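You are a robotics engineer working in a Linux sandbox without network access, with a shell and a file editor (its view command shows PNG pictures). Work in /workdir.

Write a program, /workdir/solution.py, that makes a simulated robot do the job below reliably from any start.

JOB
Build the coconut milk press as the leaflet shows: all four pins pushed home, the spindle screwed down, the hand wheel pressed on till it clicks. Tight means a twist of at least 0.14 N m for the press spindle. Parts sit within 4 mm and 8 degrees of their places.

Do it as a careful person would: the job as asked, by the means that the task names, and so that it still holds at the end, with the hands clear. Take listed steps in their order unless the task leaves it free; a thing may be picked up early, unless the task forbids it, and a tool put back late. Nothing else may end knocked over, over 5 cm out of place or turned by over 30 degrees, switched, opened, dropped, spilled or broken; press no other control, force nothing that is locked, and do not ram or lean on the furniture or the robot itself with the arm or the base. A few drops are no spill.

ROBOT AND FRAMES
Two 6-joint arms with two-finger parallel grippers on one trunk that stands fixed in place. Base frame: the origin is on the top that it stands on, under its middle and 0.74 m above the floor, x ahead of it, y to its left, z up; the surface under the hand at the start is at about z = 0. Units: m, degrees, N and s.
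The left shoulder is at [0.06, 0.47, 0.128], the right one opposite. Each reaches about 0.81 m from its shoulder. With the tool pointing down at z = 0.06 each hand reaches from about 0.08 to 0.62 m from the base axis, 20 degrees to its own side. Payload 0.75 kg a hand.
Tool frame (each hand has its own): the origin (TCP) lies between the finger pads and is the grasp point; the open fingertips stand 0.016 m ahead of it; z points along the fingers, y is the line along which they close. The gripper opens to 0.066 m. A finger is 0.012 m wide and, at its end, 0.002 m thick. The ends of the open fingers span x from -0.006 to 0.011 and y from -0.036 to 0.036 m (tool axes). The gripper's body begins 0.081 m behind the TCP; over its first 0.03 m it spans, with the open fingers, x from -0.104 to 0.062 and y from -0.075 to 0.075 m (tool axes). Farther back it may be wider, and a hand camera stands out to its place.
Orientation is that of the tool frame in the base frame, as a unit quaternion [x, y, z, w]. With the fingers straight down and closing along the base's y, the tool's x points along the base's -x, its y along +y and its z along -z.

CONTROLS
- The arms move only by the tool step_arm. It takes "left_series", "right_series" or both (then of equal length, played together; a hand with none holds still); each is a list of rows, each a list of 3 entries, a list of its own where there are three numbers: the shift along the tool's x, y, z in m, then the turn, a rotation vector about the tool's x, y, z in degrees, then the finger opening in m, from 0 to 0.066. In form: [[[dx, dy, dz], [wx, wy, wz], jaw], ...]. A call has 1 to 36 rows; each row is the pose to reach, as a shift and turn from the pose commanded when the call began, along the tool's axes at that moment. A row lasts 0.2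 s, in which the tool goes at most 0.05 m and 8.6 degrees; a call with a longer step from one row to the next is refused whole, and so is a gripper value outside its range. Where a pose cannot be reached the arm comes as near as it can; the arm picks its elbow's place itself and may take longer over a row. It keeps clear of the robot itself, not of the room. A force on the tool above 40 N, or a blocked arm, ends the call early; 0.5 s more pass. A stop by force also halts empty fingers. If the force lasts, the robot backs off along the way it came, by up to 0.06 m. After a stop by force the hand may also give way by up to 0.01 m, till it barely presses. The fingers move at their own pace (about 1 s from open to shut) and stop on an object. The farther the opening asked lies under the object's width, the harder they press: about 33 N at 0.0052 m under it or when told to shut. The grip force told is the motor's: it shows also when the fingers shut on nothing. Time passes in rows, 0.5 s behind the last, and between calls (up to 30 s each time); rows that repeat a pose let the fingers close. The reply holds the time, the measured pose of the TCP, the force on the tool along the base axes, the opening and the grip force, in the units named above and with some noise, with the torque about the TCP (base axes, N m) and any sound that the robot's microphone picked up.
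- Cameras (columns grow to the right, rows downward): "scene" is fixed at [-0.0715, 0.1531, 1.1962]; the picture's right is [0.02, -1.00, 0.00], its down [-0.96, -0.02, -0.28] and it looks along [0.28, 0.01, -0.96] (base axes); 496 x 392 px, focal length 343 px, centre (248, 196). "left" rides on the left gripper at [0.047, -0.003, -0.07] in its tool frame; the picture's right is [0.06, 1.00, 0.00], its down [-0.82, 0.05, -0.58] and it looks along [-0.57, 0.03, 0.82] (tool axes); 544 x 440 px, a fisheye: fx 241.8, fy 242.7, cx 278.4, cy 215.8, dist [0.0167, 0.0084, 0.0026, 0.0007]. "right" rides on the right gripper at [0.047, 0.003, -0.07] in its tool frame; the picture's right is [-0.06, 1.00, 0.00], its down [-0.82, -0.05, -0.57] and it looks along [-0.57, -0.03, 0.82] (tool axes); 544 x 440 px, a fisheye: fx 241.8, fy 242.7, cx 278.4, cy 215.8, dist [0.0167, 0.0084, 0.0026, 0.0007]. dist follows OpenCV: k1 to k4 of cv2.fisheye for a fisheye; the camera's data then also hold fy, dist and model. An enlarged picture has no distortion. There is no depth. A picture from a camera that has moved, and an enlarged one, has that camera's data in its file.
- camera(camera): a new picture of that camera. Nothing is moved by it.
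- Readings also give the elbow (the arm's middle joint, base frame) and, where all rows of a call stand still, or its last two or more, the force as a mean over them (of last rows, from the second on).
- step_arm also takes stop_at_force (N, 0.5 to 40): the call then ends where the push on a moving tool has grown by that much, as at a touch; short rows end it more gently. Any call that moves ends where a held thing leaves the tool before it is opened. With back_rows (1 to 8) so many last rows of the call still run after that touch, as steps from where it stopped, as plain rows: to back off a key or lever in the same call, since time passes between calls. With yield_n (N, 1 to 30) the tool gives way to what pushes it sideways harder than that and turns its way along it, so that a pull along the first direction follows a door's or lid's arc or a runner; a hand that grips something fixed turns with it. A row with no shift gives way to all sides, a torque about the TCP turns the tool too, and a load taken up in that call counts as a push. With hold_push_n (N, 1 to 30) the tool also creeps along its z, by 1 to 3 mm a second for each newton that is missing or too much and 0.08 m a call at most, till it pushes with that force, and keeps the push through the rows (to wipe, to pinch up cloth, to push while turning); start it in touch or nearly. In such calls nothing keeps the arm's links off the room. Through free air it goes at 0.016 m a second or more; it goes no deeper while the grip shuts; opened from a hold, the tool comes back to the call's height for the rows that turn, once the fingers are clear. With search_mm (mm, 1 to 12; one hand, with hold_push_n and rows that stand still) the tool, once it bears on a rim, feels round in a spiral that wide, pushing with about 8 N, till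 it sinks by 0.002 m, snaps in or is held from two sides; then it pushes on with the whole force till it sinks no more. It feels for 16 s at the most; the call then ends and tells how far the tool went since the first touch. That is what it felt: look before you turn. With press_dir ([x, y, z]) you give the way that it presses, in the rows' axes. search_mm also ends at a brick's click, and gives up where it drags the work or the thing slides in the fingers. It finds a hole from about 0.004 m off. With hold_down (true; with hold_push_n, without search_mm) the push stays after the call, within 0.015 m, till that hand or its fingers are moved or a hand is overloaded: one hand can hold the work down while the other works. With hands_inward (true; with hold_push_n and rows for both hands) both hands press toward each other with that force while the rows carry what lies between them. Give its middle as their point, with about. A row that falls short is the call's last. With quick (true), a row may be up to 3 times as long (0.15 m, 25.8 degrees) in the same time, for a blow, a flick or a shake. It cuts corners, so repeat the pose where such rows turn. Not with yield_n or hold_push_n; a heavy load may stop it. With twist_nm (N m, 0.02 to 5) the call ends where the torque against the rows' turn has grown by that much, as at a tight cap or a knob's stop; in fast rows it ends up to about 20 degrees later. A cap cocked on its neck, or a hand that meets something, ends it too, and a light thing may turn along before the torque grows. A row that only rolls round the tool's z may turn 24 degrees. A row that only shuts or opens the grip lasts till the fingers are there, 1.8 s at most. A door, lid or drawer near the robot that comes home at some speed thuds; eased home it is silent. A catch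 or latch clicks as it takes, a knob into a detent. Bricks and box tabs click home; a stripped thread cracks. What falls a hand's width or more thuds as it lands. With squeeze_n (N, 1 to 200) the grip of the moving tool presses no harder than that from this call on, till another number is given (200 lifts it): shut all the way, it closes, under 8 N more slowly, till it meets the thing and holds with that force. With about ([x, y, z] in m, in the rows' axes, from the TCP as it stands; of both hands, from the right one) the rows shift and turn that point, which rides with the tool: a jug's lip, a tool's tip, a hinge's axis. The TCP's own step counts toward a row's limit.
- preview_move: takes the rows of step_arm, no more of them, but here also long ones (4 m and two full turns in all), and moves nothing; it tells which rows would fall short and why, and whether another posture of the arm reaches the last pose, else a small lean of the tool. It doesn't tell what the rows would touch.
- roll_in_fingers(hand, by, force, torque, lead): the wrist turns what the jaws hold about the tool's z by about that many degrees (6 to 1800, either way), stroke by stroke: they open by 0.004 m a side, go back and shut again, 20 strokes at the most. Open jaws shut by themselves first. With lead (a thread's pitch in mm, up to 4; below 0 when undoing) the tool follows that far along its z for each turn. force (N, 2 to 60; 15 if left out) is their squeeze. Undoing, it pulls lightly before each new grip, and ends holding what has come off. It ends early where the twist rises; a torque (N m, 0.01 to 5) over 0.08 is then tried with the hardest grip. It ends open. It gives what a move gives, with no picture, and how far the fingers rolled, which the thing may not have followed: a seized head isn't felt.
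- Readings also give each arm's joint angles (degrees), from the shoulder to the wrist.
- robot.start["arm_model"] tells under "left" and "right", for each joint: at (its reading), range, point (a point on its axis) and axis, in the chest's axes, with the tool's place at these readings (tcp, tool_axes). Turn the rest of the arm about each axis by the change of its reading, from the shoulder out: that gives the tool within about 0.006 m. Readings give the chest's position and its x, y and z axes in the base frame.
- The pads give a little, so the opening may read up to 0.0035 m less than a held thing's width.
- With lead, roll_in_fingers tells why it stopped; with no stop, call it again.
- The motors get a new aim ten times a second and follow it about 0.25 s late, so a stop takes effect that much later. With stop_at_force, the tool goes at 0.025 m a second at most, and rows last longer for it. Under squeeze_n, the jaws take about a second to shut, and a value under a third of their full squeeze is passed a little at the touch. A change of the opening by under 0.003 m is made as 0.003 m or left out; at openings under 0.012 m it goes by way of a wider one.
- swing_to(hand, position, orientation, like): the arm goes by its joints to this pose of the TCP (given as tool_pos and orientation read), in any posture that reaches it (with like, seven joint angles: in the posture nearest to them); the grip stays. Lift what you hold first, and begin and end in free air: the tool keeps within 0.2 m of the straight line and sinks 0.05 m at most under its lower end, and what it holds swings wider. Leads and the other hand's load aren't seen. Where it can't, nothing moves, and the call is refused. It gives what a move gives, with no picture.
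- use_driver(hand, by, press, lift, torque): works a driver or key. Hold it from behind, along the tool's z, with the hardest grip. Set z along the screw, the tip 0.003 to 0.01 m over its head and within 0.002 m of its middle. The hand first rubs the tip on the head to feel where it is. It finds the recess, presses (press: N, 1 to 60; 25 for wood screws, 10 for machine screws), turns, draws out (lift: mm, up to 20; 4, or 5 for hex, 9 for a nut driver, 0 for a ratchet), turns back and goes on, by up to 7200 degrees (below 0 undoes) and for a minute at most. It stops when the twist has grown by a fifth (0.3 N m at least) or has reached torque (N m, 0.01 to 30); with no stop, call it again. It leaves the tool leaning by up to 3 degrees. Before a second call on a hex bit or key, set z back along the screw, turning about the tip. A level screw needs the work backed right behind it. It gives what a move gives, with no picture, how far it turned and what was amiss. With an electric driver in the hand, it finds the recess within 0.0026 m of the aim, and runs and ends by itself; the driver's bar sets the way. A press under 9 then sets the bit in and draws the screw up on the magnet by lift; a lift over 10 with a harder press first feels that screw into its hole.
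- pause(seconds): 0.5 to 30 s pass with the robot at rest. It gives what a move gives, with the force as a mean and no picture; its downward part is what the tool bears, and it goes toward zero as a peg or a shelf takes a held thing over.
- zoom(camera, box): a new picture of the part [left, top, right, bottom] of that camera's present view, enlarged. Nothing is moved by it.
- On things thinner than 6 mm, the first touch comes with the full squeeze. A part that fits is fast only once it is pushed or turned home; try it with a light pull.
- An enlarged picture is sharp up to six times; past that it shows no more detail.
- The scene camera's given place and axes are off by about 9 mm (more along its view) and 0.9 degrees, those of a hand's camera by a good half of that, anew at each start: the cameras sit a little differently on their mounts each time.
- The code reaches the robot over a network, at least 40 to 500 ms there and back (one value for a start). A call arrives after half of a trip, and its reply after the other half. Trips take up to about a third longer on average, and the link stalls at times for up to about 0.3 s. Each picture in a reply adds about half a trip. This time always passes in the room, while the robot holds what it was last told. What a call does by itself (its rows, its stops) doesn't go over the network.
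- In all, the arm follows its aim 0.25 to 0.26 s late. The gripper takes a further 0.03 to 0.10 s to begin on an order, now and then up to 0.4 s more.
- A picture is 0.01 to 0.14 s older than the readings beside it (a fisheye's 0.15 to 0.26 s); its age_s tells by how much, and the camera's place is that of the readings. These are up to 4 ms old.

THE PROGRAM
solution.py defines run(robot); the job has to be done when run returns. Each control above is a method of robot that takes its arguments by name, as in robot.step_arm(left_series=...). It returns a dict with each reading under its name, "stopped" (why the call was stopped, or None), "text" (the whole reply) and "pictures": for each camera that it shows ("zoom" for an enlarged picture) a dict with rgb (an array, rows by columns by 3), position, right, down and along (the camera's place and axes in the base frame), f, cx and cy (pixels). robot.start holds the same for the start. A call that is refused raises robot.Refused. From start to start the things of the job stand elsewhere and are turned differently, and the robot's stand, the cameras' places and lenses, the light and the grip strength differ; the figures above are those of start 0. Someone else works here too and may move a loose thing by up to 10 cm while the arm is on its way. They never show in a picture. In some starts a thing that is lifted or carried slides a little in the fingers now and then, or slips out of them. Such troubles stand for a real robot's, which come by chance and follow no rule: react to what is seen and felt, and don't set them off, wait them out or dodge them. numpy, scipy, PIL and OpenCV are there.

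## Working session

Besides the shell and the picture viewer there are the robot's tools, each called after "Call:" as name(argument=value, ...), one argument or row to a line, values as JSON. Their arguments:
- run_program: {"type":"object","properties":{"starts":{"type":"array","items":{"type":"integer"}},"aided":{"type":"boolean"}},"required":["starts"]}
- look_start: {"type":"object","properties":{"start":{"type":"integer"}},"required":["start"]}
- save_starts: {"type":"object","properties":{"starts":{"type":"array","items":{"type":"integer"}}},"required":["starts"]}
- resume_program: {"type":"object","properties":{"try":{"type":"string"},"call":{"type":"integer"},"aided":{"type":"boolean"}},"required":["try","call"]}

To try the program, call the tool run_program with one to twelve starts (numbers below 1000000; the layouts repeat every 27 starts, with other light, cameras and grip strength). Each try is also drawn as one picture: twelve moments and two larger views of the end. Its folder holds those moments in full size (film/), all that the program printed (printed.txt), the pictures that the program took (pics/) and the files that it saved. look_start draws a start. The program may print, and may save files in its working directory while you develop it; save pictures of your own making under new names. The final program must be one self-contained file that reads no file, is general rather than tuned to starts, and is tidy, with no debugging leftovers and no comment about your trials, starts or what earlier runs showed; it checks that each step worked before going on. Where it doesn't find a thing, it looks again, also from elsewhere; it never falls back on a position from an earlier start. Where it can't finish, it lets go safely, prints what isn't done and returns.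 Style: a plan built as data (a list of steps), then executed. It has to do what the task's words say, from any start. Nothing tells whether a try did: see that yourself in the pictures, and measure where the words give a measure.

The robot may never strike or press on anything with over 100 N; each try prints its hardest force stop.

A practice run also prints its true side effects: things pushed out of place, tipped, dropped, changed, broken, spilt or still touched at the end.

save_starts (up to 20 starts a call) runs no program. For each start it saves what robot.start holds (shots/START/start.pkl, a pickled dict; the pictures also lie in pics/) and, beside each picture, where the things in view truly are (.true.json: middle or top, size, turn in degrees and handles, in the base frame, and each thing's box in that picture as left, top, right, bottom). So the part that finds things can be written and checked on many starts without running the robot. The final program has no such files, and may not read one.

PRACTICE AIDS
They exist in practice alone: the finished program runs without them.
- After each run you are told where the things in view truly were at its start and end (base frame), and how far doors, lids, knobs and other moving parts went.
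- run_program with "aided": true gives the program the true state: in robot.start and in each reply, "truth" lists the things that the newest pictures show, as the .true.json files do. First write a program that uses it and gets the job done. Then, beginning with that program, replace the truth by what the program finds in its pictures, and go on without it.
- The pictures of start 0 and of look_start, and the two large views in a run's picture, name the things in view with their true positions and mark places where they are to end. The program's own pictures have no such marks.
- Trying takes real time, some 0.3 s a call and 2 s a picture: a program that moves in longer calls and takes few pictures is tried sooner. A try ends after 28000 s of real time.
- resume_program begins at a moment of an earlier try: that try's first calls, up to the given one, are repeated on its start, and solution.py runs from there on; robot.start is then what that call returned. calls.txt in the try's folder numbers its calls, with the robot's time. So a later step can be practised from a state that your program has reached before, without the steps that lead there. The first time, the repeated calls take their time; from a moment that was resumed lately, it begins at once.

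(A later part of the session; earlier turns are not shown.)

View /tmp/a.png

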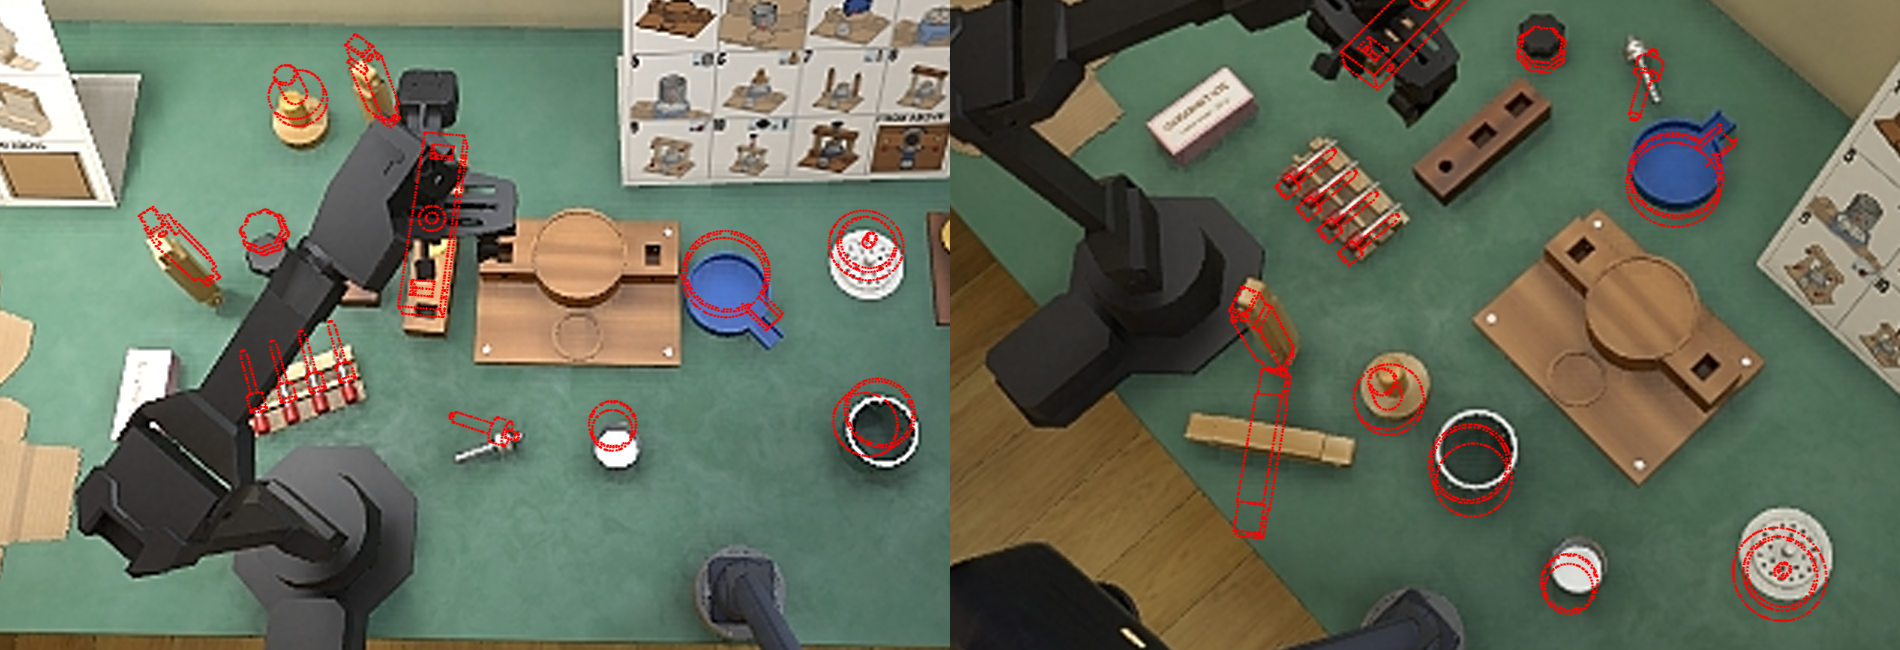

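```bash
cd /workdir && ls && wc -l src/*.py exp/*.py
```

```text
data
exp
mont.py
pics
runs
shots
solution.py
src
start0
   111 src/a_geom.py
   199 src/b_shapes.py
    79 src/c_parts.py
   190 src/d_vision.py
   199 src/e_arm.py
   116 src/f_plan.py
   215 src/g_motion.py
    62 src/h_kinds.py
   159 src/j_bench.py
   219 src/k_fit.py
    28 exp/cal_a.py
    69 exp/cal_b.py
    14 exp/cal_c.py
    33 exp/cal_d.py
    18 exp/dev.py
    36 exp/devlog.py
    48 exp/e1.py
    48 exp/e2.py
    29 exp/e3.py
    18 exp/e4.py
    17 exp/e5.py
    22 exp/fit_base.py
    69 exp/fit_parts.py
    22 exp/fr.py
   181 exp/fw.py
    72 exp/lib0.py
    19 exp/show.py
    56 exp/x1.py
    16 exp/x2.py
    28 exp/x3.py
  2392 total
```

```bash
cd /workdir && cat src/a_geom.py src/b_shapes.py src/c_parts.py
```

```text
import numpy as np
import cv2
from scipy import ndimage
from scipy.sparse.csgraph import dijkstra
from scipy.spatial import cKDTree
from scipy.spatial.transform import Rotation

MM = 0.001
EX, EY, EZ = np.eye(3)


# ---------------------------------------------------------------- frames

def rot(vector):
    """The rotation matrix of a rotation vector in radians."""
    return cv2.Rodrigues(np.asarray(vector, float))[0]


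def rotvec(matrix):
    return Rotation.from_matrix(matrix[:3, :3]).as_rotvec()


def frame(rotation=None, place=(0, 0, 0)):
    result = np.eye(4)
    if rotation is not None:
        result[:3, :3] = rotation
    result[:3, 3] = place
    return result


def shift(x=0.0, y=0.0, z=0.0):
    return frame(None, (x, y, z))


def turn(axis, degrees):
    return frame(rot(np.asarray(axis, float) * np.radians(degrees)))


def twist(six):
    """The frame of a shift (m) and a rotation vector (radians)."""
    return frame(rot(six[3:6]), six[:3])


def untwist(pose):
    return np.r_[pose[:3, 3], rotvec(pose)]


def inv(pose):
    return frame(pose[:3, :3].T, -pose[:3, :3].T @ pose[:3, 3])


def carry(pose, points):
    return np.asarray(points, float) @ pose[:3, :3].T + pose[:3, 3]


def unit(vector):
    vector = np.asarray(vector, float)
    return vector / (np.linalg.norm(vector, axis=-1, keepdims=True) + 1e-12)


def norm(vector):
    return float(np.linalg.norm(vector))


def angle(a, b):
    """The angle between two directions in degrees."""
    return float(np.degrees(np.arccos(np.clip(unit(a) @ unit(b), -1, 1))))


def wrap(degrees, period=360.0):
    return (degrees + period / 2) % period - period / 2


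def heading(vector):
    return float(np.degrees(np.arctan2(vector[1], vector[0])))


def swing(a, b):
    """The shortest rotation that takes direction a to direction b."""
    axis = np.cross(unit(a), unit(b))
    if norm(axis) < 1e-9:
        axis = np.cross(a, EX if abs(unit(a)[0]) < 0.9 else EY)
    return rot(unit(axis) * np.radians(angle(a, b)))


def blend(a, b, part):
    return frame(a[:3, :3] @ rot(rotvec(inv(a) @ b) * part), a[:3, 3] + (b[:3, 3] - a[:3, 3]) * part)


def gap(a, b):
    """How far two frames lie apart: metres and degrees."""
    return norm(a[:3, 3] - b[:3, 3]), float(np.degrees(norm(rotvec(inv(a) @ b))))


def skew(v):
    return np.array([[0, -v[2], v[1]], [v[2], 0, -v[0]], [-v[1], v[0], 0]], float)


def adjoint(pose):
    """Turns a small twist in the frame `pose` into the same twist in its parent frame."""
    r = pose[:3, :3]
    return np.block([[r, skew(pose[:3, 3]) @ r], [np.zeros((3, 3)), r]])


def doubt(millimetres, degrees, axes=None):
    """The covariance of a pose from its deviations along and about `axes` (its own if None)."""
    cov = np.diag(np.r_[np.ones(3) * millimetres * MM, np.ones(3) * np.radians(degrees)] ** 2)
    if axes is None:
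        return cov
    a = adjoint(frame(axes[:3, :3]))
    return a @ cov @ a.T


# ---------------------------------------------------------------- solids (drawn in millimetres)

(TABLE, WOOD, PINE, TEAK, BRASS, BLUE, WHITE, RED, BLACK, STEEL, FINGER, ROBOT) = range(12)
COLOURS = np.array([(75, 120, 95), (190, 138, 88), (215, 170, 105), (140, 95, 75), (245, 220, 110),
                    (60, 100, 200), (200, 200, 205), (180, 40, 40), (70, 70, 74), (190, 190, 195),
                    (35, 35, 32), (45, 45, 48)], float)
PITCH = 1.2 * MM


def along(a, b):
    """Evenly spaced points on a line, with their tangents."""
    count = max(2, int(round(norm(b - a) / PITCH)))
    return a + np.outer((np.arange(count) + 0.5) / count, b - a), np.tile(unit(b - a), (count, 1))


class Solid:
    """A convex piece that runs from one counter-clockwise outline to another."""

    def __init__(self, low, high, rounded):
        self.low, self.high, self.rounded = low, high, rounded
        corners = np.vstack([low, high])
        self.middle = corners.mean(0)
        self.radius = np.linalg.norm(corners - self.middle, axis=1).max()
        run = np.roll(low, -1, 0) - low + np.roll(high, -1, 0) - high
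        self.sides = unit(np.cross(run, high - low + np.roll(high - low, -1, 0)))
        self.axis = unit(np.cross(run[0], run[1]))
        self.normals = np.vstack([self.sides[::3] if rounded else self.sides, -self.axis, self.axis])
        self.offsets = (corners @ self.normals.T).max(0)

    def moved(self, pose):
        return Solid(carry(pose, self.low), carry(pose, self.high), self.rounded)

    def at(self, x=0.0, y=0.0, z=0.0):
        return self.moved(shift(x * MM, y * MM, z * MM))

    def creases(self):
        rims = (self.low, self.high)
        if self.rounded:
            return [(rim, unit(np.roll(rim, -1, 0) - np.roll(rim, 1, 0))) for rim in rims]
        lines = [(rim, np.roll(rim, -1, 0)) for rim in rims] + [rims]
        return [along(a, b) for starts, ends in lines for a, b in zip(starts, ends)]

    def horizon(self, eye):
        """The lines along which a round side turns away from the eye."""
        if not self.rounded:
            return []
        facing = ((eye - self.low) * self.sides).sum(1) > 0
        return [along(self.low[i], self.high[i]) for i in np.flatnonzero(facing != np.roll(facing, 1))]

    def span(self, eye, rays, grow):
        """Where rays enter and leave it, and through which of its planes."""
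        slope = rays @ self.normals.T
        slope[np.abs(slope) < 1e-9] = 1e-9
        reach = (self.offsets + grow - self.normals @ eye) / slope
        entry, leave = np.where(slope < 0, reach, -9.0), np.where(slope > 0, reach, 9.0)
        i, j, rows = entry.argmax(1), leave.argmin(1), np.arange(len(rays))
        return entry[rows, i], leave[rows, j], i, j

    def near(self, eye, rays):
        to = self.middle - eye
        return to @ to - (rays @ to) ** 2 < (self.radius + 2 * MM) ** 2

    def outside(self, points):
        return (points @ self.normals.T - self.offsets).max(1)


def loft(low, high, z0, z1, rounded=False):
    return Solid(np.c_[low, np.full(len(low), z0)] * MM, np.c_[high, np.full(len(high), z1)] * MM, rounded)


def oblong(x0, x1, y0, y1):
    return np.array([[x0, y0], [x1, y0], [x1, y1], [x0, y1]], float)


def box(x0, x1, y0, y1, z0, z1):
    return loft(oblong(x0, x1, y0, y1), oblong(x0, x1, y0, y1), z0, z1)


def cone(r0, r1, z0, z1, lean=0.0):
    count = 3 * int(12 + 0.8 * max(r0, r1))
    angles = np.arange(count) * 2 * np.pi / count
    ring = np.c_[np.cos(angles), np.sin(angles)]
    return loft(ring * r0, ring * r1 + (lean, 0), z0, z1, True)


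def rod(radius, z0, z1):
    return cone(radius, radius, z0, z1)


def cross_bore(radius, x0, x1, y, z):
    return rod(radius, x0, x1).moved(turn(EY, 90)).at(0, y, z)


def block_distance(points, middle, half, rounded):
    """The signed distance from a box or an upright cylinder."""
    off = np.abs(points - middle)
    if rounded:
        off = np.stack([np.hypot(off[:, 0], off[:, 1]) - half[0], off[:, 2] - half[2]], 1)
    else:
        off = off - half
    return np.sqrt((np.maximum(off, 0) ** 2).sum(1)) + np.minimum(off.max(1), 0)


class Shape:
    """Convex pieces of given materials, less convex holes with the light that reaches into them."""

    def __init__(self, pieces, holes=()):
        self.materials, self.pieces = zip(*pieces)
        self.light, self.holes = zip(*holes) if holes else ((), ())
        corners = np.vstack([np.vstack([s.low, s.high]) for s in self.pieces])
        self.corners = corners
        self.middle = (corners.min(0) + corners.max(0)) / 2
        self.radius = np.linalg.norm(corners - self.middle, axis=1).max()
        self.known_creases = None
        self.blocks = []
        for piece in self.pieces:
            rim = np.vstack([piece.low, piece.high])
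            if not any(block_distance(rim, *block).max() < 3 * MM for block in self.blocks):
                upright = piece.rounded and abs(piece.axis[2]) > 0.99
                self.blocks.append(((rim.min(0) + rim.max(0)) / 2, np.ptp(rim, axis=0) / 2, upright))

    def skin(self, spacing=0.013):
        """A few points spread over the surface."""
        points = [self.creases()[0]] + [low + (high - low) * part for piece in self.pieces if piece.rounded
                                        for low, high in [(piece.low, piece.high)] for part in (0.25, 0.5, 0.75)]
        points = np.vstack(points)
        points = points[np.argsort(-np.linalg.norm(points - self.middle, axis=1))]
        return points[np.unique(np.floor(points / spacing) @ (1, 512, 512 ** 2), return_index=True)[1]]

    def inside(self, points):
        def within(solids):
            hit = np.zeros(len(points), bool)
            for solid in solids:
                close = np.flatnonzero(((points - solid.middle) ** 2).sum(1) < (solid.radius + MM) ** 2)
                hit[close] |= solid.outside(points[close]) <= 1e-9
            return hit
        return within(self.pieces) & ~within(self.holes)

    def creases(self):
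        """Those edges of the pieces and holes that are edges of the whole."""
        if self.known_creases is None:
            points, tangents = map(np.vstack, zip(*[c for s in self.pieces + self.holes for c in s.creases()]))
            u = unit(np.cross(tangents, (0.31, 0.57, 0.76)))
            v = np.cross(tangents, u)
            filled = sum(self.inside(points + 0.7 * MM * (u * np.cos(a) + v * np.sin(a))).astype(int)
                         for a in (np.arange(32) + 0.5) * np.pi / 16)
            keep = (filled > 2) & (filled < 30) & (np.abs(filled - 16) > 2)
            self.known_creases = points[keep], tangents[keep]
        return self.known_creases

    def edges(self, eye):
        lines = [self.creases()] + [line for s in self.pieces for line in s.horizon(eye)]
        return tuple(map(np.vstack, zip(*lines)))

    def cast(self, eye, rays, grow=0.0):
        """Depth, material, normal and light where unit rays from the eye first meet it."""
        count = len(rays)
        depth, material = np.full(count, np.inf), np.zeros(count, int)
        normal, light = np.zeros((count, 3)), np.ones(count)
        gaps = []
        for hole, lit in zip(self.holes, self.light):
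            i = np.flatnonzero(hole.near(eye, rays))
            if len(i):
                t0, t1, plane = np.full(count, 9.0), np.full(count, -9.0), np.zeros(count, int)
                t0[i], t1[i], _, plane[i] = hole.span(eye, rays[i], 1e-6 - grow)
                gaps.append((t0, t1, -hole.normals[plane], lit))
        for piece, stuff in zip(self.pieces, self.materials):
            i = np.flatnonzero(piece.near(eye, rays))
            if not len(i):
                continue
            t0, t1, plane, _ = piece.span(eye, rays[i], grow)
            met = (t0 < t1) & (t0 > 0) & (t0 < depth[i])
            i, t0, t1, face, lit = i[met], t0[met], t1[met], piece.normals[plane[met]], np.ones(met.sum())
            for h0, h1, wall, dim in gaps * 2:
                through = (h0[i] <= t0) & (t0 < h1[i])
                t0[through], face[through], lit[through] = h1[i[through]], wall[i[through]], dim
            met = (t0 < t1) & (t0 < depth[i])
            i = i[met]
            depth[i], material[i], normal[i], light[i] = t0[met], stuff, face[met], lit[met]
        return depth, material, normal, light


def render(eye, rays, bodies, grow=0.0):
    """Depth, material and expected colour along rays through (shape, pose) bodies on the bench."""
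    depth = np.full(len(rays), np.inf)
    material, up, light = np.full(len(rays), TABLE), np.ones(len(rays)), np.ones(len(rays))
    for shape, pose in bodies:
        to = carry(pose, shape.middle) - eye
        i = np.flatnonzero(to @ to - (rays @ to) ** 2 < (shape.radius + 2 * MM) ** 2)
        if len(i):
            d, m, n, lit = shape.cast(carry(inv(pose), eye), rays[i] @ pose[:3, :3], grow)
            met = d < depth[i]
            i = i[met]
            depth[i], material[i], up[i], light[i] = d[met], m[met], n[met] @ pose[2, :3], lit[met]
    colour = COLOURS[material] * (light * np.clip(0.45 + 0.55 * up, 0.3, 1))[:, None]
    colour[(material == STEEL) & (up < 0.9)] = np.nan
    return depth, material, colour


# ---------------------------------------------------------------- the kit

PLATE = 8.0
BLOCK_TOP = PLATE + 36
POST_Y = 90.0
CUP_X = -93.0


def joint_holes(z0, z1, pin_z, light):
    """The two mortises of the base or the beam, each with its cross bore."""
    holes = []
    for y in (-POST_Y, POST_Y):
        holes += [(light, box(-13.45, 13.45, y - 9.45, y + 9.45, z0, z1)),
                  (0.4, cross_bore(4.35, -25, -13.45, y, pin_z)), (0.4, cross_bore(4.35, 13.45, 25, y, pin_z))]
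    return holes


def tenon(tip, shoulder):
    full, cut, way = oblong(-13, 13, -9, 9), oblong(-11, 11, -7, 7), np.sign(shoulder - tip)
    chamfer = loft(cut, full, tip, tip + 2) if way > 0 else loft(full, cut, tip - 2, tip)
    return [(PINE, chamfer), (PINE, box(-13, 13, -9, 9, *sorted((tip + 2 * way, shoulder))))]


def lobes():
    lobe = (rod(7.3, 16, 26.4).at(20.7), cone(7.3, 6.3, 26.4, 30, -2.9).at(20.7))
    return [(BLACK, piece.moved(turn(EZ, 45 * k))) for k in range(8) for piece in lobe]


BASE = Shape([(WOOD, box(-127.5, 61, -124, 124, 0, PLATE)), (WOOD, box(-24.9, 24.9, -119.8, 119.8, PLATE, BLOCK_TOP)),
              (WOOD, rod(57.9, PLATE, PLATE + 41.2)), (WOOD, rod(31.4, PLATE, PLATE + 5.3).at(CUP_X))]
             + [(STEEL, rod(3.75, PLATE, PLATE + 1.8).at(x, y)) for x in (-112, 46) for y in (-110, 110)],
             [(0.9, rod(53.35, PLATE + 36.2, PLATE + 41.2)), (0.9, rod(26.4, PLATE, PLATE + 5.3).at(CUP_X))]
             + joint_holes(PLATE, BLOCK_TOP, PLATE + 21.3, 0.4))
CUP = Shape([(STEEL, cone(25, 27, 0, 34))], [(1.0, cone(23.5, 25.45, 1.5, 34))])
PAN = Shape([(BLUE, rod(52, 0, 22)), (BLUE, box(-83.5, -47.6, -12.85, 12.85, 5, 17.7))],
            [(0.9, rod(48.9, 6.8, 22)), (0.9, box(-83.5, -40, -10.4, 10.4, 6.5, 22))])
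DISC = Shape([(WHITE, cone(44, 45.5, 0, 1.5)), (WHITE, rod(45.5, 1.5, 5)), (WHITE, rod(36, 5, 8)),
              (WHITE, cone(36, 33, 8, 11)), (WHITE, rod(6.5, 11, 28.5)), (WHITE, cone(6.5, 5, 28.5, 30))])
SLEEVE = Shape([(STEEL, rod(39.5, 0, 58))], [(0.7, rod(36.45, 0, 58))])
PLUNGER = Shape([(PINE, cone(33, 35, 0, 2)), (PINE, rod(35, 2, 21)), (PINE, rod(14, 21, 68)),
                 (PINE, cone(14, 12, 68, 70))])
UPRIGHT = Shape([(PINE, box(-13, 13, -14.9, 14.9, 30, 142))] + tenon(0, 30) + tenon(172, 142),
                [(0.4, cross_bore(4.3, -13, 13, 0, z)) for z in (15, 157)])
BEAM = Shape([(WOOD, box(-25, 25, -115, 115, 0, 29.8)), (BRASS, rod(16, 29.8, 32))],
             [(0.2, rod(7.3, 0, 32))] + joint_holes(0, 29.8, 15, 0.5))
PIN = Shape([(RED, rod(9, 0, 18.5)), (STEEL, rod(3.9, 18.5, 70)), (STEEL, cone(3.9, 1.6, 70, 76))])
SPINDLE = Shape([(STEEL, cone(3.3, 6, 0, 5)), (STEEL, rod(6.3, 5, 56)), (STEEL, rod(14.8, 56, 72.5)),
                 (STEEL, rod(4.6, 72.5, 83.5)), (STEEL, cone(4.6, 3, 83.5, 86))])
WHEEL = Shape([(BLACK, rod(13, 0, 16)), (BLACK, rod(25.7, 16, 26.4)), (BLACK, cone(25.7, 22.1, 26.4, 30))] + lobes())
HOLDER = Shape([(TEAK, box(-82, 82, -24.9, 24.9, 0, 28))],
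               [(0.5, rod(7.9, 5, 28).at(-55))] + [(0.5, box(x - 14.2, x + 14.2, -10.1, 10.1, 5, 28)) for x in (0, 55)])
REST = Shape([(PINE, box(0, 72, -70, 70, 0, 4)), (PINE, box(24, 29.5, -70, 70, 4, 19)),
              (PINE, box(48, 62, -70, 70, 4, 19))],
             [(0.6, box(23, 63, y - 4.8, y + 4.8, 10, 19)) for y in (-54, -18, 18, 54)])


def finger(side):
    """A finger as the hand's camera sees it, with the middle of the closed jaws as its origin."""
    cuts = [(-62, (-29.6, 24.3, 7.9, 52)), (-20, (-14.8, 16, 3.75, 18.25)), (17.6, (-1.5, 8.5, 0, 1.55))]
    rims = [(z, oblong(x0, x1, *sorted((side * y0, side * y1)))) for z, (x0, x1, y0, y1) in cuts]
    return [(stuff, loft(low, high, z0, z1)) for stuff, (z0, low), (z1, high) in zip((ROBOT, FINGER), rims, rims[1:])]


FINGERS = {side: finger(side) for side in (-1, 1)}


def jaws(width):
    return Shape([(stuff, piece.moved(shift(y=side * width / 2))) for side in FINGERS for stuff, piece in FINGERS[side]])


PALM = Shape([(ROBOT, box(*sizes)) for sizes in ((-27, 27, -76, 76, -96, -60), (25, 60, -12, 12, -92, -72),
                                                 (-116, 10, -25, 25, -137, -96), (-38, 38, -38, 38, -225, -130))])
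FOREARM = Shape([(ROBOT, box(-35, 35, -45, 45, -35, 300))])
UPPER_ARM = Shape([(ROBOT, box(-25, 25, -40, 40, 0, 250)), (ROBOT, box(-25, 95, -45, 45, 250, 335))])
FOOT = Shape([(ROBOT, rod(78, 0, 160)), (ROBOT, box(-190, 0, -60, 60, 0, 80))])
TRUNK = Shape([(ROBOT, rod(66, 0, 120).at(-10)), (ROBOT, box(-160, 20, -45, 45, 120, 650)),
               (ROBOT, box(-200, 40, -90, 90, 650, 900))])
```

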